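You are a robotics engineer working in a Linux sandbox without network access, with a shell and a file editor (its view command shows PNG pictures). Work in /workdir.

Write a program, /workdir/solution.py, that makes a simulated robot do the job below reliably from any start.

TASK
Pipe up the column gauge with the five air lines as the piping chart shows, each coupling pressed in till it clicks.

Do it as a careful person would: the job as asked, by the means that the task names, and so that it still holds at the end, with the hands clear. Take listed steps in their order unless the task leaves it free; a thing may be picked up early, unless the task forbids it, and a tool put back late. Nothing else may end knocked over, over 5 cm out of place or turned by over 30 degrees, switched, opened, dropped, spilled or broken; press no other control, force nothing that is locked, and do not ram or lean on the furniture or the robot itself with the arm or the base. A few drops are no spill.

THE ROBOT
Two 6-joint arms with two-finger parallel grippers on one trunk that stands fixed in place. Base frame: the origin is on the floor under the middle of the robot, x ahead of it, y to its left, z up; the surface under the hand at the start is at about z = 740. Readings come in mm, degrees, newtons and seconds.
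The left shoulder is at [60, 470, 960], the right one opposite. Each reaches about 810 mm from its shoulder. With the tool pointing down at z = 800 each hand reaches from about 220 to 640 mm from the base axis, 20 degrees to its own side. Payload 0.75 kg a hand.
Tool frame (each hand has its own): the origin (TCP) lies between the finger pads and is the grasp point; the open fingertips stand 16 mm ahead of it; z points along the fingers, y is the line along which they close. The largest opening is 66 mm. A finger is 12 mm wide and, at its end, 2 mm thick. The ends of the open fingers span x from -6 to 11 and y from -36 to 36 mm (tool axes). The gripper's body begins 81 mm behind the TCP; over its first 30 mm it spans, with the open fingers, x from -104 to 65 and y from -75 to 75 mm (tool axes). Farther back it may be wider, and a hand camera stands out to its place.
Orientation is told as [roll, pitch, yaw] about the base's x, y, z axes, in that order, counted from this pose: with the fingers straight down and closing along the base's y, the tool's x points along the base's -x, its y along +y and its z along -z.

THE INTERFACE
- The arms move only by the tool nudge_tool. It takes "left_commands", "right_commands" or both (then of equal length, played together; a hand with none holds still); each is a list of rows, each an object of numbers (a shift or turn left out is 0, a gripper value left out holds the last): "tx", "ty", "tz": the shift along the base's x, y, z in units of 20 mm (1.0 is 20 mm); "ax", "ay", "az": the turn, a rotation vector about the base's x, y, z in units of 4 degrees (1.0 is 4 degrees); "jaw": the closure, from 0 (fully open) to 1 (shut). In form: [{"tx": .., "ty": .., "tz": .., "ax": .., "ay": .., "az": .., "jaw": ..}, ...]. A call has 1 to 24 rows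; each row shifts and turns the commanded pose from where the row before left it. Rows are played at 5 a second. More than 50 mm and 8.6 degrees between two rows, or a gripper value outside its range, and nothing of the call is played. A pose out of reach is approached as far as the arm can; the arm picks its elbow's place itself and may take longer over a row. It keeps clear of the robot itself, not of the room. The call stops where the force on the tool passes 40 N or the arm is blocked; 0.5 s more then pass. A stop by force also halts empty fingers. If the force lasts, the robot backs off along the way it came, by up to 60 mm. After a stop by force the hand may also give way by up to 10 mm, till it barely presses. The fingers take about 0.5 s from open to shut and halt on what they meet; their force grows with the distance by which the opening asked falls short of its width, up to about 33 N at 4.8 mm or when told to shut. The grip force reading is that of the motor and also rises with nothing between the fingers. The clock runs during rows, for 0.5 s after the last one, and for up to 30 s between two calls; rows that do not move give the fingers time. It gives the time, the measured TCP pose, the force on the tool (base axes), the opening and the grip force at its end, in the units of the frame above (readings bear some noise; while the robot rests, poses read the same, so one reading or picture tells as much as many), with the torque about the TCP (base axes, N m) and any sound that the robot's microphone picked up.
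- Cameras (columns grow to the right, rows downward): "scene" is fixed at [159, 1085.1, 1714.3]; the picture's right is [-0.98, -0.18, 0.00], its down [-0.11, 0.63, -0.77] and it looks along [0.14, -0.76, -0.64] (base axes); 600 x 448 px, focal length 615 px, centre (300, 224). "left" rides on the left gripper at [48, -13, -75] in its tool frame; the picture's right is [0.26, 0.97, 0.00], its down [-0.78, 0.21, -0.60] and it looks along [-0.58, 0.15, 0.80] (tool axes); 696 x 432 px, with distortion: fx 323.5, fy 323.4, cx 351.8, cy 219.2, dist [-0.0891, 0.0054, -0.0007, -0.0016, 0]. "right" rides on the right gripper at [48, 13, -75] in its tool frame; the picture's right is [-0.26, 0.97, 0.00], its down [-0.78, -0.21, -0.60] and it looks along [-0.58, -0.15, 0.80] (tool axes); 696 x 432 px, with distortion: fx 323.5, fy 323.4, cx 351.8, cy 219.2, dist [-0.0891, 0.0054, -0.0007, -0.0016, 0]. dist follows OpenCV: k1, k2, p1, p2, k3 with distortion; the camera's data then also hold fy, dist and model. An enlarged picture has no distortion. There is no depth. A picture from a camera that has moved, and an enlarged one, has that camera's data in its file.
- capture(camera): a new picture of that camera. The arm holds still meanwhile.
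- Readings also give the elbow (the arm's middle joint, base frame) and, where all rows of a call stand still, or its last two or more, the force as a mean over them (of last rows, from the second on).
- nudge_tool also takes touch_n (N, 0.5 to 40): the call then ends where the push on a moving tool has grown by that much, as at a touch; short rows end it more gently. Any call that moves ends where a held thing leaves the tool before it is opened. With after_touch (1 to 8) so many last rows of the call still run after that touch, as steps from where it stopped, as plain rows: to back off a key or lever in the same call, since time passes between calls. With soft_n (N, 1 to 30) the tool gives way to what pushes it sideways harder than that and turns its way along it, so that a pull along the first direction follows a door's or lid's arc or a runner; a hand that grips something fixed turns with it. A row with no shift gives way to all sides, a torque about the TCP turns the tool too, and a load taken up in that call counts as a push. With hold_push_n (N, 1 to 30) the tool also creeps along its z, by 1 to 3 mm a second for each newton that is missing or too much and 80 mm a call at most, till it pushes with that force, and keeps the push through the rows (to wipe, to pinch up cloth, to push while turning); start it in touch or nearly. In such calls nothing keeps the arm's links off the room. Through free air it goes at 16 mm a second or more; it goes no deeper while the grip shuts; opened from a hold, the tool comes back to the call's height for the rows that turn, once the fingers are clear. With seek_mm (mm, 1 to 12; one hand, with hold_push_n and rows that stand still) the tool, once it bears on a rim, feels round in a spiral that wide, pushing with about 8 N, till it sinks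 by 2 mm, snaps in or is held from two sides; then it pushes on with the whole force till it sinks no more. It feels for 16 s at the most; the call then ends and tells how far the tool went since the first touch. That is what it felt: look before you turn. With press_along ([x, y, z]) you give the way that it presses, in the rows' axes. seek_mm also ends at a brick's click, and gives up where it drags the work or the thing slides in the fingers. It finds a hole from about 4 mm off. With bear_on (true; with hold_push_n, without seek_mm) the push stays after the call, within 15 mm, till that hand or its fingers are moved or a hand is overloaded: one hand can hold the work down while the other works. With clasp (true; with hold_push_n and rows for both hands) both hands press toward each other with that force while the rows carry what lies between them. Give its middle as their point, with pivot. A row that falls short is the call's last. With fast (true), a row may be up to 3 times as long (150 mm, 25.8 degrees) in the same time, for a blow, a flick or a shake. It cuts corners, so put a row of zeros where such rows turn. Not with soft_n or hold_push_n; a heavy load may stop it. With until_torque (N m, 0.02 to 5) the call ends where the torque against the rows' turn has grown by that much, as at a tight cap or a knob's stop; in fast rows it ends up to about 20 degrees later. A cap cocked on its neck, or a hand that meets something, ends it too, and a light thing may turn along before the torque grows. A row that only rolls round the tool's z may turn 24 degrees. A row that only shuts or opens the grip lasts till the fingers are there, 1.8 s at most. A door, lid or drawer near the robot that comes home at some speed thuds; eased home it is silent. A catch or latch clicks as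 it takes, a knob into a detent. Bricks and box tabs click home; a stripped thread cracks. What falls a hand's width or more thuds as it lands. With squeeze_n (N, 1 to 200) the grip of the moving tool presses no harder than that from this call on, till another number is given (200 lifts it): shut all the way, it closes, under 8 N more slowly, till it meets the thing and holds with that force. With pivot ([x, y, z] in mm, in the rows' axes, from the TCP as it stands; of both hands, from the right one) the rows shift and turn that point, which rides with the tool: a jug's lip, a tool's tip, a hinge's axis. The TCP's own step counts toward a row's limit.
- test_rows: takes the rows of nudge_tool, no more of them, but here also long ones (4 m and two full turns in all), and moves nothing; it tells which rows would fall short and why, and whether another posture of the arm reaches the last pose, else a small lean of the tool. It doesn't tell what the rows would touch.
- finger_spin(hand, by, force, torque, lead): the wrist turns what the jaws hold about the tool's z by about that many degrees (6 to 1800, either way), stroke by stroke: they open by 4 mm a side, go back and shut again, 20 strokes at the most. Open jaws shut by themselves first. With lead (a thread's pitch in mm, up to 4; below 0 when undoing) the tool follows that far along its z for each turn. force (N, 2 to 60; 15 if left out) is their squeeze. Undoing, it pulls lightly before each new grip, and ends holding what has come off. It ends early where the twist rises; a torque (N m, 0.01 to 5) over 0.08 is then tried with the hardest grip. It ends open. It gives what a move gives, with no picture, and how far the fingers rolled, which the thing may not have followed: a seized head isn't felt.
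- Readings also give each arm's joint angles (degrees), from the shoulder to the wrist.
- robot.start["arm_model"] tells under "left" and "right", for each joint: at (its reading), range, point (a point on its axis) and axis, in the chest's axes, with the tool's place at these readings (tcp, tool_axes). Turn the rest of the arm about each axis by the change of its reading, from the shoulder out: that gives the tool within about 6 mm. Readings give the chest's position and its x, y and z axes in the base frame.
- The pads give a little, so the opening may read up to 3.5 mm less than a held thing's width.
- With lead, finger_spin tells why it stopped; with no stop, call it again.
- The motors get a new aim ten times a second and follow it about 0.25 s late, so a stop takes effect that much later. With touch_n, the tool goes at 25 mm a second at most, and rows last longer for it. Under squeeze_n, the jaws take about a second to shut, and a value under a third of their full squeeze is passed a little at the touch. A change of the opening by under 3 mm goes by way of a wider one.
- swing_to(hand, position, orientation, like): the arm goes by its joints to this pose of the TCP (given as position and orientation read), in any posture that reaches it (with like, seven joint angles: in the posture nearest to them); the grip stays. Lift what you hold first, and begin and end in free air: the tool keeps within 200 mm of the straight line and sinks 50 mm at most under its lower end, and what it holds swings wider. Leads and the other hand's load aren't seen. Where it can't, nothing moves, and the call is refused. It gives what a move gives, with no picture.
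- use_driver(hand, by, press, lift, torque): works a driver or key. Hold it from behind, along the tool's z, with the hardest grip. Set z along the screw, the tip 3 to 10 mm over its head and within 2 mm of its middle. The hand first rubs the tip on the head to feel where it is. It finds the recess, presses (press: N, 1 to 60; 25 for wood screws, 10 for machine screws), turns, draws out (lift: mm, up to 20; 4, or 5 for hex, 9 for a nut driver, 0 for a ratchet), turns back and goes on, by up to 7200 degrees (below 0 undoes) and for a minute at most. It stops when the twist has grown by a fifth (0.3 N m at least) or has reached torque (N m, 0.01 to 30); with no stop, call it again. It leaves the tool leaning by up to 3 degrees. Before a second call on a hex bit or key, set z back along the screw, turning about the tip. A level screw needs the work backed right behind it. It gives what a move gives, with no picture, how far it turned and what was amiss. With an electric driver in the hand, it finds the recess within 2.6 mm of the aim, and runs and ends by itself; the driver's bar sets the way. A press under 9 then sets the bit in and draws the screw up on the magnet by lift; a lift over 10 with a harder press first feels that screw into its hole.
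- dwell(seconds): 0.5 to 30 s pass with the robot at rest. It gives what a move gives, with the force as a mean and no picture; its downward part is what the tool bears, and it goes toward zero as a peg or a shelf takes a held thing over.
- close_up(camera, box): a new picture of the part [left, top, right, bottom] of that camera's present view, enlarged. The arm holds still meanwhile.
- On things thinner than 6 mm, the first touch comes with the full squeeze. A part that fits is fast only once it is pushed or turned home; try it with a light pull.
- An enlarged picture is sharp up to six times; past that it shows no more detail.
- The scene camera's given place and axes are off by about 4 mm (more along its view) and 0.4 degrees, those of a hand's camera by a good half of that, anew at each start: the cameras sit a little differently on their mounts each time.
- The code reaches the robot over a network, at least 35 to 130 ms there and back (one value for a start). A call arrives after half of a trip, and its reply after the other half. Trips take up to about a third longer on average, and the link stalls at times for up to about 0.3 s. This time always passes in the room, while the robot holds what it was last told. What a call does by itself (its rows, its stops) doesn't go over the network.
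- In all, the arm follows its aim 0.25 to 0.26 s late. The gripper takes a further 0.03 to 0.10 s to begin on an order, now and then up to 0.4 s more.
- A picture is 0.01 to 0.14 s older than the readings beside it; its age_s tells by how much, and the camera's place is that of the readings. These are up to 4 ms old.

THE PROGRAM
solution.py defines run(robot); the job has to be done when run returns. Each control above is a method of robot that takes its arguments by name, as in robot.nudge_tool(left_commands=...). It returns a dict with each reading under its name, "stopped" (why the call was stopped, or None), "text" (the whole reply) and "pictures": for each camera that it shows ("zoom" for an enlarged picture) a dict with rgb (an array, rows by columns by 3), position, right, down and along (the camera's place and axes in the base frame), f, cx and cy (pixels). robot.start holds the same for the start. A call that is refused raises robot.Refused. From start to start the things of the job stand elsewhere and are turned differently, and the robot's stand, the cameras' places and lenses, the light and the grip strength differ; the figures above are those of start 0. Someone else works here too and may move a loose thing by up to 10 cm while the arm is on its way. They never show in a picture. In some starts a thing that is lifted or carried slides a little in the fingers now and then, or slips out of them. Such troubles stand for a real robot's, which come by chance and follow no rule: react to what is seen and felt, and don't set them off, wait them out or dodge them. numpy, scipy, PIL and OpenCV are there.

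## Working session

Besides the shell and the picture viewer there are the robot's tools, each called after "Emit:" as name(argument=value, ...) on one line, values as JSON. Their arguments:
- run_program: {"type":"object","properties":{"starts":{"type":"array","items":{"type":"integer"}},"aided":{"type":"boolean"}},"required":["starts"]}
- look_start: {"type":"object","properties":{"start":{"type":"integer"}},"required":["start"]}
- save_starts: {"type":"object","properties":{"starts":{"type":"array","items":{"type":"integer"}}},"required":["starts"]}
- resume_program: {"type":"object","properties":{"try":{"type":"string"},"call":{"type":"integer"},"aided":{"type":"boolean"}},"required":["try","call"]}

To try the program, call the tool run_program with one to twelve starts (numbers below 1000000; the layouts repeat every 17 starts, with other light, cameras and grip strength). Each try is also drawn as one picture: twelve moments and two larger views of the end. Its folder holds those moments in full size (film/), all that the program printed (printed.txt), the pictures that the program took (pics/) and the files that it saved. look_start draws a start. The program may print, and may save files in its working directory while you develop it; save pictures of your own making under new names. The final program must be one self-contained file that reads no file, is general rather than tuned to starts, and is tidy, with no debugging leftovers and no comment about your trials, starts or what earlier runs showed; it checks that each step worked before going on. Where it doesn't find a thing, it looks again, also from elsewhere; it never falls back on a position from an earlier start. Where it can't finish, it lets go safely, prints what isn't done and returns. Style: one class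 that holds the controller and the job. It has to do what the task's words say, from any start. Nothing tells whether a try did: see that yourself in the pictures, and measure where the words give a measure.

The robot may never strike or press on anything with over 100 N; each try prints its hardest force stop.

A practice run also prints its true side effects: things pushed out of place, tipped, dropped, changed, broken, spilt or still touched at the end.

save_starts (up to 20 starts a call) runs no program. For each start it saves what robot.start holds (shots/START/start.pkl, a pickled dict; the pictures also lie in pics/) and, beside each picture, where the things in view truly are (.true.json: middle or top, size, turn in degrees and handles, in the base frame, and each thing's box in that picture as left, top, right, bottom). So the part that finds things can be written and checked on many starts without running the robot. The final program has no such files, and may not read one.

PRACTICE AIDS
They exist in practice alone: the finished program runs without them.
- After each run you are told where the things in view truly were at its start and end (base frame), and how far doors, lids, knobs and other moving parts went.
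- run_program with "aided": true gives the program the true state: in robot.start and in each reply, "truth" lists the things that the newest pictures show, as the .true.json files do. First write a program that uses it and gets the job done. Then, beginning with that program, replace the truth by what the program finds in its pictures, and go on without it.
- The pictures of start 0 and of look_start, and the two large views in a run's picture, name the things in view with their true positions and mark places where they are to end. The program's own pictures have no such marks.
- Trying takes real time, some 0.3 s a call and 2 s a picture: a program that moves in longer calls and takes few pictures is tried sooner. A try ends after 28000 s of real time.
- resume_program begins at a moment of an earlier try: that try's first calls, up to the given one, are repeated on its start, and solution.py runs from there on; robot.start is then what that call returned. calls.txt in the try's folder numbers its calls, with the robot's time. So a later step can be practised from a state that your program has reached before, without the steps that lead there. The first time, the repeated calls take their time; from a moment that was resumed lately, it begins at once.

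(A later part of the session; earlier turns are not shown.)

Emit:
run_program(starts=[0,2,12,14], aided=true)

```text
start 0: the program ran to its end; ended at 178 s after 154 calls; force stops 0; side effects: none; picture: runs/025_start0/film.png
truly, at the start (base frame, mm): black air line middle [349.0, 240.0, 743.0]; black coupling middle [378.0, 409.0, 747.0], turned -12.0 degrees; black coupling middle [321.0, 71.0, 747.0], turned -12.0 degrees; blue air line middle [350.0, -181.0, 743.0]; blue coupling middle [328.0, -2.0, 747.0], turned 10.0 degrees; blue coupling middle [378.0, -359.0, 747.0], turned 2.0 degrees; yellow air line middle [421.0, -67.0, 742.0]; yellow coupling middle [441.0, 213.0, 747.0], turned -6.0 degrees; yellow coupling middle [411.0, -346.0, 747.0], turned -10.0 degrees; red air line middle [349.0, 23.0, 743.0]; red coupling middle [362.0, 234.0, 747.0], turned -7.0 degrees; red coupling middle [320.0, -185.0, 747.0], turned -99.0 degrees; green air line middle [439.0, 55.0, 744.0]; green coupling middle [482.0, 293.0, 747.0], turned -9.0 degrees; green coupling middle [280.0, -1.0, 747.0], turned 141.0 degrees
truly, at the end (base frame, mm): black air line middle [349.0, 240.0, 743.0]; black coupling middle [378.0, 409.0, 747.0], turned -12.0 degrees; black coupling middle [321.0, 71.0, 747.0], turned -12.0 degrees; blue air line middle [352.0, -180.0, 743.0]; blue coupling middle [328.0, -2.0, 747.0], turned 25.0 degrees; blue coupling middle [374.0, -358.0, 747.0], turned -4.0 degrees; yellow air line middle [397.0, -92.0, 742.0]; yellow coupling middle [399.0, 176.0, 747.0], turned 139.0 degrees; yellow coupling middle [413.0, -362.0, 747.0], turned -175.0 degrees; red air line middle [347.0, 24.0, 744.0]; red coupling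 middle [359.0, 235.0, 747.0], turned -4.0 degrees; red coupling middle [317.0, -185.0, 747.0], turned 169.0 degrees; green air line middle [448.0, 59.0, 745.0]; green coupling middle [482.0, 293.0, 747.0], turned 121.0 degrees; green coupling middle [274.0, -10.0, 747.0], turned -110.0 degrees
Not done: the black line is not in port BLOW or A.
Not done: the blue line is not in port B or AIR.
Not done: the yellow line is not in port 1 or RING.
Not done: the red line is not in port 2 or BORE.
Not done: the green line is not in port 3 or WIDTH.
RESULT 0 misses 0 0

start 2: the program ran to its end; ended at 274 s after 232 calls; force stops 0; side effects: none; picture: runs/025_start2/film.png
truly, at the start (base frame, mm): black air line middle [363.0, 237.0, 743.0]; black coupling middle [394.0, 406.0, 747.0], turned -19.0 degrees; black coupling middle [331.0, 69.0, 747.0], turned -15.0 degrees; blue air line middle [377.0, -252.0, 743.0]; blue coupling middle [382.0, -70.0, 747.0], turned -3.0 degrees; blue coupling middle [373.0, -433.0, 747.0], turned -3.0 degrees; yellow air line middle [359.0, -6.0, 742.0]; yellow coupling middle [399.0, 273.0, 747.0], turned -15.0 degrees; yellow coupling middle [319.0, -284.0, 747.0], turned -14.0 degrees; red air line middle [321.0, 178.0, 743.0]; red coupling middle [338.0, 389.0, 747.0], turned -6.0 degrees; red coupling middle [304.0, -32.0, 747.0], turned -6.0 degrees; green air line middle [370.0, -6.0, 744.0]; green coupling middle [357.0, 264.0, 747.0], turned -82.0 degrees; green coupling middle [359.0, -277.0, 747.0], turned -5.0 degrees
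truly, at the end (base frame, mm): black air line middle [364.0, 237.0, 743.0]; black coupling middle [395.0, 406.0, 747.0], turned 168.0 degrees; black coupling middle [331.0, 69.0, 747.0], turned 13.0 degrees; blue air line middle [381.0, -252.0, 743.0]; blue coupling middle [399.0, -72.0, 747.0], turned 174.0 degrees; blue coupling middle [373.0, -433.0, 747.0], turned 1.0 degrees; yellow air line middle [387.0, 17.0, 742.0]; yellow coupling middle [448.0, 288.0, 747.0], turned -4.0 degrees; yellow coupling middle [325.0, -257.0, 747.0], turned -5.0 degrees; red air line middle [321.0, 178.0, 743.0]; red coupling middle [338.0, 389.0, 747.0], turned -6.0 degrees; red coupling middle [304.0, -32.0, 747.0], turned -6.0 degrees; green air line middle [371.0, -2.0, 744.0]; green coupling middle [357.0, 268.0, 747.0], turned -175.0 degrees; green coupling middle [359.0, -270.0, 747.0], turned 176.0 degrees
Not done: the black line is not in port BLOW or A.
Not done: the blue line is not in port B or AIR.
Not done: the yellow line is not in port 1 or RING.
Not done: the red line is not in port 2 or BORE.
Not done: the green line is not in port 3 or WIDTH.
RESULT 0 misses 2 0

start 12: the program ran to its end; ended at 214 s after 185 calls; force stops 0; side effects: none; picture: runs/025_start12/film.png
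truly, at the start (base frame, mm): black air line middle [286.0, 245.0, 743.0]; black coupling middle [284.0, 417.0, 747.0], turned -2.0 degrees; black coupling middle [288.0, 74.0, 747.0], turned -2.0 degrees; blue air line middle [405.0, -182.0, 745.0]; blue coupling middle [449.0, -8.0, 747.0], turned 166.0 degrees; blue coupling middle [386.0, -362.0, 747.0], turned -6.0 degrees; yellow air line middle [458.0, -18.0, 742.0]; yellow coupling middle [472.0, 263.0, 747.0], turned -5.0 degrees; yellow coupling middle [445.0, -299.0, 747.0], turned -5.0 degrees; red air line middle [399.0, 126.0, 744.0]; red coupling middle [351.0, 331.0, 747.0], turned 6.0 degrees; red coupling middle [436.0, -79.0, 747.0], turned -178.0 degrees; green air line middle [392.0, 25.0, 742.0]; green coupling middle [430.0, 293.0, 747.0], turned -8.0 degrees; green coupling middle [354.0, -243.0, 747.0], turned -14.0 degrees
truly, at the end (base frame, mm): black air line middle [286.0, 245.0, 743.0]; black coupling middle [284.0, 417.0, 747.0], turned -2.0 degrees; black coupling middle [288.0, 74.0, 747.0], turned -2.0 degrees; blue air line middle [406.0, -183.0, 745.0]; blue coupling middle [449.0, -8.0, 747.0], turned 164.0 degrees; blue coupling middle [388.0, -364.0, 747.0], turned -5.0 degrees; yellow air line middle [385.0, 76.0, 744.0]; yellow coupling middle [436.0, 345.0, 747.0], turned 135.0 degrees; yellow coupling middle [353.0, -199.0, 747.0], turned 169.0 degrees; red air line middle [397.0, 126.0, 744.0]; red coupling middle [355.0, 332.0, 747.0], turned -173.0 degrees; red coupling middle [439.0, -80.0, 747.0], turned 1.0 degrees; green air line middle [399.0, 25.0, 743.0]; green coupling middle [434.0, 294.0, 747.0], turned -10.0 degrees; green coupling middle [361.0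, -241.0, 747.0], turned 155.0 degrees
Not done: the black line is not in port BLOW or A.
Not done: the blue line is not in port B or AIR.
Not done: the yellow line is not in port 1 or RING.
Not done: the red line is not in port 2 or BORE.
Not done: the green line is not in port 3 or WIDTH.
RESULT 0 misses 1 0

start 14: the program ran to its end; ended at 276 s after 231 calls; force stops 0; side effects: none; picture: runs/025_start14/film.png
truly, at the start (base frame, mm): black air line middle [379.0, 209.0, 743.0]; black coupling middle [332.0, 374.0, 747.0], turned 14.0 degrees; black coupling middle [426.0, 44.0, 747.0], turned 13.0 degrees; blue air line middle [314.0, -273.0, 743.0]; blue coupling middle [285.0, -94.0, 747.0], turned 7.0 degrees; blue coupling middle [342.0, -453.0, 747.0], turned 7.0 degrees; yellow air line middle [449.0, -24.0, 742.0]; yellow coupling middle [441.0, 257.0, 747.0], turned -1.0 degrees; yellow coupling middle [458.0, -305.0, 747.0], turned -1.0 degrees; red air line middle [359.0, 54.0, 743.0]; red coupling middle [336.0, 264.0, 747.0], turned 5.0 degrees; red coupling middle [381.0, -157.0, 747.0], turned 5.0 degrees; green air line middle [384.0, -71.0, 742.0]; green coupling middle [373.0, 200.0, 747.0], turned -1.0 degrees; green coupling middle [395.0, -342.0, 747.0], turned 0.0 degrees
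truly, at the end (base frame, mm): black air line middle [375.0, 208.0, 743.0]; black coupling middle [335.0, 375.0, 747.0], turned 32.0 degrees; black coupling middle [405.0, 39.0, 747.0], turned -167.0 degrees; blue air line middle [314.0, -273.0, 743.0]; blue coupling middle [285.0, -94.0, 747.0], turned 7.0 degrees; blue coupling middle [342.0, -453.0, 747.0], turned 7.0 degrees; yellow air line middle [437.0, 28.0, 745.0]; yellow coupling middle [386.0, 294.0, 747.0], turned 180.0 degrees; yellow coupling middle [493.0, -236.0, 747.0], turned -2.0 degrees; red air line middle [359.0, 54.0, 743.0]; red coupling middle [336.0, 264.0, 747.0], turned 5.0 degrees; red coupling middle [381.0, -157.0, 747.0], turned 5.0 degrees; green air line middle [383.0, -71.0, 742.0]; green coupling middle [364.0, 200.0, 747.0], turned 4.0 degrees; green coupling middle [395.0, -342.0, 747.0], turned 2.0 degrees
Not done: the black line is not in port BLOW or A.
Not done: the blue line is not in port B or AIR.
Not done: the yellow line is not in port 1 or RING.
Not done: the red line is not in port 2 or BORE.
Not done: the green line is not in port 3 or WIDTH.
RESULT 0 misses 2 0
```

```bash
cd /workdir; for s in 0 2 12 14; do echo "== $s"; grep -E "NEAR|STEP|FAILED|STOP|REACH|travel|route|HEARD|no |touch|width|rake" runs/025_start$s/log.txt | cut -c1-130 | sed 's/array//; s/  */ /g; s/cost.*rank [0-9.]*//; s/->.*) *lean/lean/; s/\(True\|False\) \[.*/\1/' | awk '/NEAR/{p=1} p' | tr '\n' '|' | sed 's/NEAR/\nNEAR/g'; echo; done
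```

```text
== 0

NEAR [ -56. -258.1 -35. ] -98.5|STEP right yellow [ 479.2 -276.4] lean 33 skew 0 tilt 20 tail 0| rake 1 [ 0.7 1.6 16.4] False| rake [1.1 1.5 1.6] False| touch [-3.4 0.1 -3.7] True| width 12.6| touch [0.4 0.9 0.1] True| width 12.8| route cost 202.0 2| REACH call 103 left hand out of reach, approached as far as the arm can: row 2 (row 2: joint 2, 5 at its end (1 is at the shoul| REACH call 105 left hand out of reach, approached as far as the arm can: row 5 (row 5: joint 2 at its end (1 is at the shoulder| REACH call 106 left hand out of reach, approached as far as the arm can: row 2 (row 2: joint 2 at its end (1 is at the shoulder| REACH call 109 left hand out of reach, approached as far as the arm can: row 2 (row 2: joint 2 at its end (1 is at the shoulder| route cost 216.0 16| REACH call 111 left hand out of reach, approached as far as the arm can: row 3 (row 3: joint 2 at its end (1 is at the shoulder|
NEAR [-75.8 129.1 -35. ] 43.2|STEP left yellow [458.2 110.8] lean 33 skew 0 tilt 0 tail 0| touch [0.5 1. 1.1] True| width 12.8|
== 2

NEAR [ -48.8 -271.6 -35. ] -70.7|STEP right yellow [ 439.6 -291.5] lean 33 skew 0 tilt 20 tail 0| rake 1 [ 1.8 3.4 26.6] True| rake 3 [-2.5 0.4 19.9] False| rake 5 [-4.5 0.7 21.8] False| rake 7 [-6.3 1.2 20.9] False| rake [-7.7 0.5 1.9] True| touch [-2.8 0.4 1. ] True| width 12.6| touch [-0.5 0.4 -2.4] True| width 12.6|
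NEAR [-44.3 304.4 -35. ] 93.2|STEP left yellow [448.1 284.5] lean 33 skew 0 tilt 20 tail 0| rake 1 [-0.7 -2.4 23.5] True| rake 3 [-2.5 -1.9 23.8] False| rake 5 [-3.9 -2. 23.3] False| rake 7 [-3.9 -2.9 23.3] False| rake [-3.9 -2.9 23.1] True| touch [ 0. -2.7 4.7] False| touch [-0.1 -1.8 -2.1] False| width 0.0| PICK FAILED|
NEAR [-43.1 303.7 -35. ] 88.3|STEP left yellow [449.4 283.8] lean 0 skew 0 tilt 20 tail 0| rake 1 [ 3.2 -2.6 23.4] False| rake 3 [ 0.2 -1.9 23. ] True| rake 5 [-4.2 -1.2 23.2] True| rake 7 [-2.7 -3.4 23.7] False| rake [-2.7 -3.2 22.7] True| touch [ 1.3 -1. 3.7] False| touch [-0.6 -0.9 -2.7] True| width 0.0| PICK FAILED|
== 12

NEAR [ -64.2 -266.1 -35. ] -91.2|STEP right yellow [ 472.1 -290.3] lean 33 skew 10 tilt 0 tail 0| PICK FAILED|
NEAR [-136.1 -266.4 -35. ] -98.8|STEP right yellow [ 400.2 -290.5] lean 0 skew 0 tilt 0 tail 0| touch [ 2.4 0.4 -0.6] True| width 12.7| touch [ 1.2 0.2 -0.1] False| width 12.6|
NEAR [-44.9 299.8 -35. ] 83.4|STEP left yellow [491.9 275.6] lean 33 skew 0 tilt 20 tail 0| rake 1 [ 0.9 -2.3 24. ] False| rake 3 [-1.5 -2. 22.3] True| rake 5 [-2. -2.6 25. ] False| rake 7 [-5.8 -2.8 25. ] False| rake [-6. -2.3 0.8] False| touch [-3.8 -1.8 -3.6] False| width 12.7|
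== 14

NEAR [ -52.5 -270.2 -35. ] -98.4|STEP right yellow [ 475.9 -291.7] lean 33 skew 0 tilt 20 tail 0| rake 1 [-0.5 0.6 19.8] False| rake 3 [-1.6 3.1 23.2] False| rake 5 [-3.7 1.3 24. ] False| rake 7 [-3.3 3.3 25.7] False| rake [-3.7 2.4 2.5] False| touch [-2.6 0.4 -1.9] True| width 0.0| PICK FAILED|
NEAR [ -37. -274.2 -35. ] -89.4|no steps| touch [ 0. -0.2 1.5] False| width 12.7|
NEAR [-46.2 294.2 -35. ] 71.7|STEP left yellow [478.1 272.6] lean 33 skew 0 tilt 20 tail 0| rake 1 [ 2.1 -0.9 24. ] False| rake 3 [-1. -2.1 24. ] False| rake 5 [-3.4 -1.2 24.5] False| rake 7 [-5.3 -2. 22. ] False| rake [-4.9 -2.3 2.9] False| touch [-1.9 -1.5 -2.5] False| width 0.0| PICK FAILED|
NEAR [-47.6 294. -35. ] 68.5|STEP left yellow [476.7 272.5] lean 0 skew 0 tilt 20 tail 0| rake 1 [ 1.9 -0.7 24.9] True| rake 3 [-0.7 -3. 23.6] False| rake 5 [-0.6 -2.6 23.9] False| rake 7 [-1.8 -4.1 23.1] False| rake [-5.8 -1.5 0.9] False| touch [-2.5 -0.6 0. ] True| width 12.3|
```

```bash
cd /workdir && ls && cat build.sh && wc -l src/*.py && cat src/c_job.py
```

```text
__pycache__
base.py
build.sh
cal0.py
cal1.py
det.py
dev2.py
e1.py
ed.py
far.py
fit.py
fp.py
ins.py
ins2.py
k.py
lab.py
last.sh
mont.py
nutset.py
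nutshow.py
pics
q.py
q2.py
rep.py
runs
shots
show.sh
sock.py
solution.py
src
src_v1
src_v2
ss.py
st.py
start0
t.py
t2.py
t3.py
tr.py
tube.py
v
vis0.py
x
#!/bin/bash
cd /workdir
if [ "$1" = final ]; then cat src/a_geometry.py src/b_vision.py src/c_job.py | grep -v '#D$' > solution.py
else cat src/a_geometry.py src/b_vision.py src/c_job.py src/d_dev.py $1 > solution.py; fi
python3 -m py_compile solution.py && wc -l solution.py
  150 src/a_geometry.py
  467 src/b_vision.py
  908 src/c_job.py
   52 src/d_dev.py
 1577 total


class GaugePiper:
    """Drives the two arms and does the job."""

    def __init__(self, robot):
        self.robot = robot
        self.reading = robot.start
        self.lens, self.mount = {}, {}
        for hand in SIDE:
            self.lens[hand] = make_view(robot.start["pictures"][hand])
            tcp, axes = self.pose(hand)
            self.mount[hand] = (self.lens[hand].p - tcp) @ axes, axes.T @ self.lens[hand].R
        self.row_origin, self.row_axes = None, np.eye(3)
        self.camera_error = {hand: np.zeros(6) for hand in SIDE}    # turn and shift, high over the table
        self.port_offsets = {hand: {} for hand in SIDE}             # port -> where the hand found it instead
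        self.loose, self.courses, self.strands, self.crossings = {}, {}, {}, []
        self.seated = {}                                            # port -> colour
        self.moves = {colour: [] for colour in CHART}               # where it was laid since it was last plugged
        self.missed_grips, self.missed_ports = [], []
        self.unlatched = {}                                         # port -> how to push on its coupling again
        self.held = NOMINAL_HOLD
        self.clicked = False

    # ------------------------------------------------------------------------------------------ moving

    def call(self, name, **arguments):
        reply = getattr(self.robot, name)(**arguments)
        if "left_position" in reply:
            self.reading = reply
        self.clicked |= any(word in str(reply.get("heard", "")) for word in ("snap", "click"))
        dbg_call(self, name, arguments, reply)  #D
        return reply

    def pose(self, hand):
        turned = Rotation.from_euler("xyz", self.reading[hand + "_orientation"], degrees=True).as_matrix()
        return np.array(self.reading[hand + "_position"], float), turned @ np.diag([-1.0, 1, -1])

    def opening(self, hand):
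        return self.reading[hand + "_grip_width"]

    def holds(self, hand):
        return 9 < self.opening(hand) < 14.2

    def play(self, paths, step=40, opening=None, rest=0, **options):
        """Move hands through poses, counted from where they are measured to be. False if stopped."""
        rows = {}
        for hand, path in paths.items():
            rows[hand] = []
            for (p, R), (q, S) in zip([self.pose(hand)] + path, path):
                shift, swing = q - p, turn_of(S @ R.T)
                count = int(np.ceil(max(norm(shift) / step, norm(swing) / 8.4, 1)))
                rows[hand] += [row_of(shift / count, swing / count)] * count
        count = max(map(len, rows.values())) + rest
        jaw = {} if opening is None else {"jaw": 1 - opening / FULL_OPENING}
        for first in range(0, count, 24):
            commands = {hand + "_commands": [{**row, **jaw} for row in (own + [{}] * (count - len(own)))[first:first + 24]]
                        for hand, own in rows.items()}
            if self.call("nudge_tool", **commands, **options)["stopped"]:
                return False
        return True

    def move(self, hand, tcp, axes=None, **options):
        return self.play({hand: [(tcp, self.pose(hand)[1] if axes is None else axes)]}, **options)

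    def shift(self, hand, by, **options):
        return self.move(hand, self.pose(hand)[0] + by, **options)

    def set_fingers(self, hand, opening):
        self.call("nudge_tool", **{hand + "_commands": [{"jaw": 1 - opening / FULL_OPENING}]})

    def felt(self, hand, *rows):
        """The mean force on the tool once it has come to rest after these rows."""
        reply = self.call("nudge_tool", **{hand + "_commands": [*rows, {}, {}, {}]})
        return np.array(reply.get(hand + "_mean force", reply[hand + "_contact_force"]), float)

    def bear(self, hand, point, force, wanted):
        """Change the force on a point of the tool toward a wanted one, by flexing the soft joints."""
        tcp, axes = self.pose(hand)
        base, elbow, wrist = shoulder(hand), np.array(self.reading[hand + "_elbow"]), tcp - HAND_LENGTH * axes[:, 2]
        across = unit(np.cross(UP, wrist - base))
        joints = np.array([UP, across, across, unit(wrist - elbow), unit(np.cross(wrist - elbow, axes[:, 2])), axes[:, 2]])
        pivots = np.array([base, base, elbow, wrist, wrist, wrist])
        flex = np.cross(joints, tcp + axes @ point - pivots) @ (force - wanted) * 0.8e-3 / JOINT_STIFFNESS
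        shift, swing = flex @ np.cross(joints, tcp - pivots), np.degrees(flex @ joints)
        share = 8 / max(norm(shift), 8)
        return self.felt(hand, row_of(share * shift, share * swing))

    def come_down(self, hand, tcp, axes, heights, within=0.8, **options):
        """Lower the tool over a point in stages; each stage makes up for what the soft joints left."""
        for height in heights:
            if not self.move(hand, tcp + height * UP, axes, step=12, **options):
                return False
        for _ in range(4):
            miss = tcp + heights[-1] * UP - self.pose(hand)[0]
            if norm(miss[:2]) < within and abs(miss[2]) < 3:
                break
            if not self.move(hand, self.pose(hand)[0] + miss * [1, 1, 0.5], axes, **options):
                break
        dbg("   down miss", tcp + heights[-1] * UP - self.pose(hand)[0], _)  #D
        return norm((tcp - self.pose(hand)[0])[:2]) < 4

    def route(self, hand, tcp, yaw, lean, tether=None):
        """The shortest way to a pose that suits the wrist; the hand turns upright if it has to."""
        start, axes = self.pose(hand)
        yaw0, lean0 = yaw_and_lean(axes)
        hubs = []
        for share in (0, 0.5, 1):
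            out = (start + share * (tcp - start) - shoulder(hand)) * [1, 1, 0]
            hub = shoulder(hand) + unit(out) * np.clip(norm(out), 290, 500)
            hub[2] = max(start[2] + share * (tcp[2] - start[2]), CARRY_Z)
            if self.row_origin is not None:
                hub -= self.row_axes[:, 0] * max(self.from_row(hub)[0] + 110, 0)
            hubs.append(hub)
        best = (np.inf, None)
        for swing in (wrap(yaw - yaw0), wrap(yaw - yaw0) - np.copysign(360, wrap(yaw - yaw0))):
            ways = [[]] + [[(*hub, yaw0, 0), (*hub, yaw0 + swing, 0)] for hub in hubs]
            ways += [[(*hubs[0], yaw0, 0), (*hubs[2], yaw0 + swing, 0)]]
            for way in ways:
                corners = np.array([(*start, yaw0, lean0), *way, (*tcp, yaw0 + swing, lean)])
                steps = np.concatenate([np.linspace(a, b, 2 + int(max(norm(b[:3] - a[:3]) / 35, norm(b[3:] - a[3:]) / 8)))[1:]
                                        for a, b in zip(corners, corners[1:])])
                path = [(s[:3], tool_axes(*s[3:])) for s in steps]
                best = min(best, (self.route_cost(hand, path, tether), path), key=lambda pair: pair[0])
        if best[0] > 100: dbg("   route cost", best[0], len(best[1]))  #D
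        return best[1]

    def route_cost(self, hand, path, tether):
        cost, before = len(path), None
        for tcp, axes in path:
            now = posture(hand, tcp, axes)
            if now is None:
                cost += 200
                continue
            if before and max(abs(now.roll - before.roll), abs(now.spin - before.spin)) > 50:
                cost += 1000
            cost += 0.5 * max(18 - now.bend, 0) + 300 * self.collides(tcp, axes)
            if tether:
                cost += max(norm(tcp - tether[0]) - tether[1], 0)
            before = now
        return cost

    def travel(self, hand, tcp, yaw, lean, tether=None, **options):
        done = self.play({hand: self.route(hand, tcp, yaw, lean, tether)}, rest=1, **options)
        p, R = self.pose(hand)
        if not done or norm(p - tcp) > 30 or self.reading[hand + "_joint angles"][5] < 0: dbg("   travel", done, p - tcp, turn_of(R @ tool_axes(yaw, lean).T), self.reading[hand + "_joint angles"])  #D
        return done and norm(p - tcp) < 45 and norm(turn_of(R @ tool_axes(yaw, lean).T)) < 10

    def rise(self, hand, z=CARRY_Z, **options):
        tcp = self.pose(hand)[0]
        return tcp[2] > z - 10 or self.shift(hand, (z - tcp[2]) * UP, **{"step": 20, **options})

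    def park(self, hand):
        self.travel(hand, np.array([300, 430 * SIDE[hand], 1080]), 180, 0)

    # ------------------------------------------------------------------------------------------ looking

    def picture(self, hand, box, error=np.zeros(6)):
        """An enlarged picture, with the tool's pose and the fingers as they stand in it."""
        view = make_view(self.call("close_up", camera=hand, box=[float(b) for b in box])["pictures"]["zoom"])
        offset, mounted = self.mount[hand]
        view.tcp = view.p - view.R @ mounted.T @ offset + error[3:]
        view.R = turn(error[:3]) @ view.R
        view.axes = view.R @ mounted.T
        view.p = view.tcp + view.axes @ offset
        view.fingers = [view.tcp + finger_points(self.opening(hand), side) @ view.axes.T for side in (1, -1)]
        return view

    def picture_of(self, hand, points):
        lens, (tcp, axes), (offset, mounted) = self.lens[hand], self.pose(hand), self.mount[hand]
        lens.p, lens.R = tcp + axes @ offset, axes @ mounted
        pixels, size = project(lens, points), np.array(lens.rgb.shape[1::-1])
        half = size / 2 * np.clip(1.12 * np.max(np.ptp(pixels, axis=0) / size), 1 / 6, 0.98)
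        middle = np.clip((pixels.min(0) + pixels.max(0)) / 2, half, size - half)
        return self.picture(hand, np.r_[middle - half, middle + half])

    def look_down(self, x, y, apart=270):
        """Pictures of a strip across the table, from both hands, in the part of the view clear of the fingers."""
        paths = {}
        for hand, side in SIDE.items():
            eye = np.array([np.clip(x - 170, 215, 390), y + side * apart, TABLE_Z + 430])
            tilt = 22.5 + bearing([eye[2] - TABLE_Z, x - eye[0]])
            offset, mounted = self.mount[hand]
            axes = turn(-self.camera_error[hand][:3]) @ turn([0, -tilt, 0]) @ np.array([[0, 1, 0], [1, 0, 0], [0, 0, -1]]) @ mounted.T
            tcp = eye - axes @ offset
            paths[hand] = self.route(hand, tcp, *yaw_and_lean(axes))[:-1] + [(tcp, axes)]
        self.play(paths, opening=0, rest=3)
        height, width = self.lens["left"].rgb.shape[:2]
        return [(hand, self.picture(hand, [left * width, 0, (left + 0.475) * width, 0.475 * height], self.camera_error[hand]))
                for hand in SIDE for left in (0.07, 0.455)]

    def find_ports(self):
        """Place the row of ports and, with it, learn how each hand's camera is off."""
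        sightings = {hand: [] for hand in SIDE}
        for attempt, (x, y, apart) in enumerate(((520, 0, 230), (620, 0, 230), (570, 0, 330), (440, 0, 230), (700, 0, 180))):
            for hand, view in self.look_down(x, y, apart):
                sightings[hand] += [(view, nut) for nut in find_nuts(top_view(view, NUT_Z))]
            matched = {hand: [(*seen[k], port) for k, port in match_row([nut for _, nut in seen])] for hand, seen in sightings.items()}
            if min(len({port for _, _, port in found}) for found in matched.values()) < (6 if attempt < 2 else 4):
                continue

            def misses(x):
                errors = x[3:].reshape(2, 6)
                terms = [x[2:3] / 2, (errors / [3.5, 3.5, 3.5, 6, 6, 6]).ravel()]
                for error, found in zip(errors, matched.values()):
                    for view, nut, port in found:
                        eye = view.tcp + error[3:] + turn(error[:3]) @ (view.p - view.tcp)
                        ray = turn(error[:3]) @ (nut - view.p)
                        spot = eye + ray * (NUT_Z - eye[2]) / ray[2]
                        terms.append((spot - PORTS[port] * level(x[2] + 90))[:2] / 2 - x[:2] / 2)
                return np.concatenate(terms)

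            first = np.median([nut[:2] - [0, PORTS[port]] for found in matched.values() for _, nut, port in found], 0)
            fit = least_squares(misses, np.r_[first, np.zeros(13)], loss="soft_l1")
            dbg("ROW", fit.x, [len(f) for f in matched.values()], np.median(np.abs(fit.fun[13:])), np.abs(fit.fun[:13]).max())  #D
            if np.median(np.abs(fit.fun[13:])) < 2 and np.abs(fit.fun[:13]).max() < 3.5:
                self.row_origin, self.row_axes = np.r_[fit.x[:2], NUT_Z], turn([0, 0, fit.x[2]])
                self.camera_error = dict(zip(SIDE, fit.x[3:].reshape(2, 6)))
                return True
        return False

    def free_ports(self, colour):
        return [port for port in CHART[colour] if port not in self.seated]

    def survey(self, again=0):
        """Find the loose couplings and the hoses; each time it is done again, from somewhat elsewhere."""
        nudge = 35 * np.array([np.sin(2.4 * again), 2 * np.sin(1.3 * again)])
        tops = [top_view(view, LYING_Z) for ahead in (-85, -225)
                for _, view in self.look_down(*(self.row_origin[:2] + [ahead, 30] + nudge))]
        self.read_table(tops)

    def read_table(self, tops):
        untouched = [colour for colour in CHART if len(self.free_ports(colour)) == 2]
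        whole = join_tops(tops, self.row_origin[:2] + [-320, -600], (290, 1240), untouched)
        found = []
        for top in tops:
            for colour in filter(self.free_ports, CHART):
                for end in find_couplings(top, colour):
                    end.score *= 1 - 0.3 * ramp(norm((end.p - top.eye)[:2]), 250, 500)
                    found.append(end)
        self.loose = {colour: [] for colour in CHART}
        for end in sorted(found, key=lambda end: -end.score * 0.5**len(self.misses_at(end))):
            x, y, _ = self.from_row(end.p)
            if (TABLE_FRONT - 20 < x < BLOCK_FRONT + 10 and abs(y - 20) < 600
                    and len(self.loose[end.colour]) < len(self.free_ports(end.colour))
                    and all(norm(end.p - other.p) > (35 if other.colour == end.colour else 9) for other in self.ends())):
                self.loose[end.colour].append(end)
        self.read_hoses(whole)
        dbg_survey(self, whole, tops)  #D

    def read_hoses(self, whole):
        """Follow each unfinished line, and see which lies on which and how much room each coupling has."""
        courses = {}
        for colour in filter(self.free_ports, CHART):
< truncated lines 309-662 >
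...f.pose(hand)
        nominal, middle = NOMINAL_HOLD[1], np.array([0, 0, 11.6])
        frame = np.r_[middle + 31 * nominal[:, 2] + 9 * STAR, middle - 4 * nominal[:, 2] + 7 * STAR]
        view = self.picture_of(hand, tcp + frame @ axes.T)
        swivels = [view.axes @ nominal @ turn([0, swivel, 0]) for swivel in range(-18, 19, 6)]
        fits = []
        for back in (GRIP_BACK, 0):
            groups = [[(view.tcp + view.axes @ [0, 0, z] + back * R[:, 2], R) for R in swivels] for z in range(5, 18, 3)]
            fits.append(fit_coupling(view, groups, 7))
            if fits[0].share > 0.6:
                break
        fit = max(fits, key=lambda fit: fit.share)
        held = (fit.p - view.tcp) @ view.axes, view.axes.T @ fit.R
        dbg("   held %.2f" % fit.share, held[0], turn_of(held[1]))  #D
        if fit.share > 0.45:
            self.held = held
        return fit.share > 0.5 and norm(turn_of(nominal.T @ held[1])) < 18

    def nose(self):
        """The tip of the held coupling, in the tool frame."""
        return self.held[0] + HALF_LENGTH * self.held[1][:, 2]

    def locate_port(self, hand, place, leaning, span):
        """Look at a port's nut: where the nose has to go, how level things seem to lean, if a hose is in the way."""
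        tcp, axes = self.pose(hand)
        points = place - 3 * UP + (10 + span) * STAR
        if span < 8:
            points = np.r_[points, tcp + axes @ self.held[0] + 5 * STAR]
        view = self.picture_of(hand, points)
        if span < 8:
            before = view.tcp + view.axes @ self.held[0], view.axes @ self.held[1]
            fit = fit_outline(view, coupling_outline, before, (1, 1, 1, 2, 2, 0.01))
            dbg("   drift %.2f" % fit.share, (fit.p - before[0]) @ view.axes, turn_of(before[1].T @ fit.R))  #D
            if fit.share > 0.45:
                self.held = (fit.p - view.tcp) @ view.axes, view.axes.T @ fit.R
            elif not self.measure_held(hand):
                return None
        nut = fit_nut(view, place, leaning @ self.row_axes, span)
        dbg("   nut %.2f" % nut.share, nut.p - place, turn_of(nut.R))  #D
        if nut.share < 0.55 or norm(nut.p - place) > 1.3 * span + 5:
            return None
        leaning = nut.R @ self.row_axes.T
        tip = view.tcp + view.axes @ self.nose()
        covered = span < 20 and hose_at_nut(view, nut, tip)
        if covered > 0.45: dbg("   covered %.2f" % covered)  #D
        return SimpleNamespace(p=tip + (nut.p - tip) @ leaning, leaning=leaning, covered=covered > 0.62)

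    def aim(self, hand, place, leaning):
        """The tool's pose with the nose's tip at a place and the coupling upright."""
        axes = self.pose(hand)[1]
        axes = turn(np.degrees(np.cross(axes @ self.held[1][:, 2], -leaning[:, 2]))) @ axes
        return place - axes @ self.nose(), axes

    def line_up(self, hand, port, plan, tether=None):
        over = self.port(port) - plan.ahead * self.row_axes[:, 0] + 80 * UP
        return self.travel(hand, over, plan.yaw, GRIP_LEAN - 90, tether, step=30)

    def sight_port(self, hand, port, plan, span):
        """Look for a port's nut, from up to three sides, near where this hand found the nearest other port."""
        known = self.port_offsets[hand]
        place = self.port(port) + (known[min(known, key=lambda other: abs(PORTS[other] - PORTS[port]))] if known else 0)
        frame = np.array([level(plan.yaw), level(plan.yaw + 90), UP]).T
        for stand in ((18 + span, 16, 24), (18 + span, -16, 24), (span, 0, 30)):
            if not self.move(hand, *self.aim(hand, place + frame @ stand, np.eye(3)), step=25, rest=2):
                return None
            seen = self.locate_port(hand, place, np.eye(3), span)
            if seen:
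                dbg("   port off", seen.p - self.port(port), seen.p - place)  #D
                return seen
        return None

    def align(self, hand, ports):
        """Learn how far off the hand is in the posture for pressing, at a port that can't be taken for another."""
        for port in ports:
            plan = self.plan_plug(hand, port)
            dbg("ALIGN", hand, port, plan)  #D
            seen = plan and self.line_up(hand, port, plan) and self.sight_port(hand, port, plan, 35)
            if seen:
                self.port_offsets[hand][port] = seen.p - self.port(port)
            if plan:
                self.line_up(hand, port, plan)
            if seen:
                return

    def plug(self, hand, port, plan, tether):
        """Carry the held coupling to a port, coming from the front, and press it in. True if it stays there."""
        sweeps, presses, tried = 0, 0, any(miss[0] == port for miss in self.missed_ports)
        for _ in range(3):
            if not (self.line_up(hand, port, plan, tether) and self.holds(hand)):
                return False
            seen = self.measure_held(hand) and self.sight_port(hand, port, plan, 15)
            if seen:
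                break
            self.missed_ports.append((port, hand, plan.yaw))
            self.rise(hand, TABLE_Z + 115)
            plan = self.plan_plug(hand, port)
        while seen and presses < 4:
            if not (self.come_down(hand, *self.aim(hand, seen.p, seen.leaning), (18, 11), within=2.5) and self.holds(hand)):
                return False
            seen = (self.locate_port(hand, seen.p, seen.leaning, 5) or seen.covered and sweeps < 3 and seen
                    or self.sight_port(hand, port, plan, 15))
            if not seen or seen.covered and sweeps >= 3 and not tried:
                return False
            if seen.covered and sweeps < 3 or presses > sweeps + 1:
                self.sweep(hand, seen, (-1)**sweeps * SIDE[hand])
                sweeps += 1
            elif self.press_in(hand, port, plan, seen):
                self.port_offsets[hand][port] = seen.p - self.port(port)
                return True
            elif not (self.holds(hand) and self.measure_held(hand)):
                return False
            else:
                presses += 1
        return False

    def sweep(self, hand, seen, side):
        """Draw the nose past the nut, toward the front and then across, to push off a hose that lies on it."""
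        for stroke in ([(17, 18), (-38, 18)], [(-19, 22), (-19, -23)]):
            start, stop = seen.p + (np.array(stroke) * [1, side]) @ self.row_axes[:, :2].T
            self.come_down(hand, *self.aim(hand, start, seen.leaning), (18, 6, -3), within=2, touch_n=12)
            self.move(hand, *self.aim(hand, stop - 3 * UP, seen.leaning), step=8)
            self.shift(hand, 22 * UP, step=10)
        dbg("   swept", side)  #D

    def press_in(self, hand, port, plan, seen):
        """Press the coupling in by the grip, then by its collar; if it doesn't click, draw it out. True if it is in."""
        mouth, axes = self.aim(hand, seen.p, seen.leaning)
        collar = mouth + (axes @ (self.nose() - FINGER_CORNER)) @ seen.leaning + 34 * UP - 2 * level(plan.yaw)
        self.clicked = False
        self.insert(hand, mouth, axes)
        started = not self.clicked and self.in_socket(hand, seen.p)
        if started:
            self.push_home(hand, collar, axes)
        if self.clicked:
            return True
        if started:
            self.grip_again(hand, mouth - 9 * UP, axes)
        self.move(hand, mouth + 15 * UP, step=6)
        dbg("   pulled", self.pose(hand)[0] - mouth, self.reading[hand + "_contact_force"])  #D
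        if started and self.holds(hand) and self.in_socket(hand, seen.p):
            self.shift(hand, -12 * UP, step=6)
            self.unlatched[port] = hand, plan, collar, axes
        return port in self.unlatched

    def insert(self, hand, mouth, axes):
        """Lower the nose into the socket in small steps, feeling round for it if need be, and press it in."""
        def sunk():
            return mouth[2] - self.pose(hand)[0][2]

        self.come_down(hand, mouth, axes, (7, 4))
        force = idle = self.felt(hand)
        for _ in range(12):
            if self.clicked or sunk() > 5.5 or force[2] > idle[2] + 7:
                break
            if force[2] < idle[2] + 2.5:
                aside = (mouth - self.pose(hand)[0]) * [1, 1, 0] * (sunk() < 0)
                force = self.felt(hand, row_of(aside - 2 * UP, 0 * UP))
            else:
                force = self.bear(hand, self.nose(), force, np.r_[idle[:2], force[2] + 2])
            dbg("      in", self.pose(hand)[0] - mouth, force - idle)  #D
        if sunk() < 4.5 and not self.clicked:
            self.call("nudge_tool", **{hand + "_commands": [{}] * 3}, press_along=[0, 0, -1], hold_push_n=9, seek_mm=4)
            force = self.felt(hand)
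            dbg("   seek", self.clicked, self.pose(hand)[0] - mouth, force)  #D
        self.press(hand, self.nose(), force, idle, GRIP_PUSH if sunk() > 4.5 else 0, 16 - sunk())

    def press(self, hand, point, force, idle, hardest, deepest):
        """Press down ever harder, with no force sideways, till it clicks; then ease off."""
        start = self.pose(hand)[0]
        for _ in range(16):
            went = self.pose(hand)[0] - start
            if self.clicked or force[2] > hardest or -went[2] > deepest or norm(went[:2]) > 5:
                break
            force = self.bear(hand, point, force, np.r_[idle[:2] / 2, force[2] + 4])
            dbg("      pr", self.pose(hand)[0] - start, force)  #D
        dbg("   press", self.clicked, _, self.pose(hand)[0] - start, force)  #D
        for _ in range(3):
            if norm(force - idle) > 5:
                force = self.bear(hand, point, force, idle)

    def in_socket(self, hand, place):
        self.measure_held(hand)
        tcp, axes = self.pose(hand)
        tip = tcp + axes @ self.nose() - place
        dbg("   socket", tip)  #D
        return norm(tip[:2]) < 7 and tip[2] < -3.5

    def push_home(self, hand, collar, axes):
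        """Push on the back of the collar, with a finger on each side of the hose; this can't slide as a grip does."""
        for hardest in (24, 30):
            self.set_fingers(hand, 22)
            self.move(hand, collar + 12 * UP, axes, step=10)
            self.come_down(hand, collar, axes, (7,))
            self.set_fingers(hand, HOSE_OPENING)
            self.come_down(hand, collar, axes, (3,))
            force = idle = self.felt(hand)
            for _ in range(8):
                miss = collar - self.pose(hand)[0]
                if self.clicked or force[2] > idle[2] + 5 or miss[2] > 6:
                    break
                force = self.felt(hand, row_of(miss * [0.5, 0.5, 0] - 2.5 * UP, 0 * UP))
            dbg("   top", self.pose(hand)[0] - collar, force)  #D
            self.press(hand, FINGER_CORNER, force, idle, hardest, 10)
            if self.clicked:
                return

    def grip_again(self, hand, tcp, axes):
        """Take hold of a coupling that stands in its socket unlatched."""
        self.set_fingers(hand, 26)
        self.come_down(hand, tcp, axes, (14, 6, 0), within=1.5)
        self.set_fingers(hand, 0)
        dbg("   again", self.opening(hand))  #D

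    def latch(self, port):
        """Push once more on a coupling that stuck in its socket; what was caught under it may be gone by now."""
        hand, plan, collar, axes = self.unlatched[port]
        self.park(OTHER[hand])
        self.set_fingers(hand, 36)
        self.clicked = False
        if self.line_up(hand, port, plan) and self.move(hand, collar + 12 * UP, axes, step=15):
            self.push_home(hand, collar, axes)
        self.let_go(hand)
        if self.clicked:
            del self.unlatched[port]

    def let_go(self, hand):
        """Open the fingers and draw them back along their length, out from under any hose."""
        self.set_fingers(hand, 30)
        axes = self.pose(hand)[1]
        self.shift(hand, -45 * axes[:, 2], step=15)
        self.shift(hand, -45 * axes[:, 2], step=25)
        self.rise(hand)

    def put_back(self, hand, end, grip):
        """Lay a coupling that couldn't be plugged on the table again."""
        self.rise(hand, TABLE_Z + 115)
        ahead = self.from_row(self.pose(hand)[0])[0]
        self.shift(hand, -self.row_axes[:, 0] * max(ahead + 100, 0), step=25)
        if self.holds(hand):
            plugs = {(other, port): self.plan_plug(other, port) for other in SIDE for port in CHART[end.colour]}
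            spot = self.plan_lay_down(hand, end, grip, plugs)[1] or variant(end, held=end.p)
            self.lay_down(hand, spot, grip, self.tether(end.colour))

    def carry_out(self, step):
        hand, end, tether = step.hand, step.end, self.tether(step.end.colour)
        self.park(OTHER[hand])
        if not (self.pick_hose if end.tail else self.pick)(hand, end, step.grip):
            dbg("  PICK FAILED")  #D
            self.missed_grips.append((end.colour, end.p, hand))
        elif step.port is None:
            self.moves[end.colour].append(step.spot.p)
            self.lay_down(hand, step.spot, step.grip, tether and (tether[0], tether[1] - end.tail))
        else:
            if step.drag:
                self.travel(hand, step.drag.p, step.drag.yaw, 0, step=25)
            if self.holds(hand) and self.plug(hand, step.port, step.plug, tether):
                self.seated[step.port], self.moves[end.colour] = end.colour, []
            else:
                dbg("  PLUG FAILED", self.opening(hand))  #D
                dbg_scene(self, self.port(step.port))  #D
                self.missed_ports.append((step.port, hand, step.plug.yaw))
                self.put_back(hand, end, step.grip)
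        self.let_go(hand)

    # ------------------------------------------------------------------------------------------ the job

    def pipe_up(self):
        for hand, ports in LONE_PORTS.items():
            self.park(OTHER[hand])
            self.align(hand, ports)
        fruitless = 0
        while len(self.seated) < len(PORTS) and fruitless < 10:
            done = len(self.seated)
            self.survey(fruitless)
            step = self.choose()
            if step:
                self.carry_out(step)
            fruitless = 0 if len(self.seated) > done else fruitless + 1
        for port in list(self.unlatched):
            self.latch(port)

    def run(self):
        try:
            if self.find_ports():
                self.pipe_up()
            else:
                print("The row of ports was not found.")
        except self.robot.Refused as refusal:
            print(f"The robot refused a call: {refusal}")
            for hand in filter(self.holds, SIDE):
                self.let_go(hand)
        for hand in SIDE:
            self.park(hand)
        for port in self.unlatched:
            print(f"Not done: the coupling in port {port} has not clicked.")
        for colour in filter(self.free_ports, CHART):
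            print(f"Not done: the {colour} line is not in port {' or '.join(self.free_ports(colour))}.")


def run(robot):
    GaugePiper(robot).run()
```

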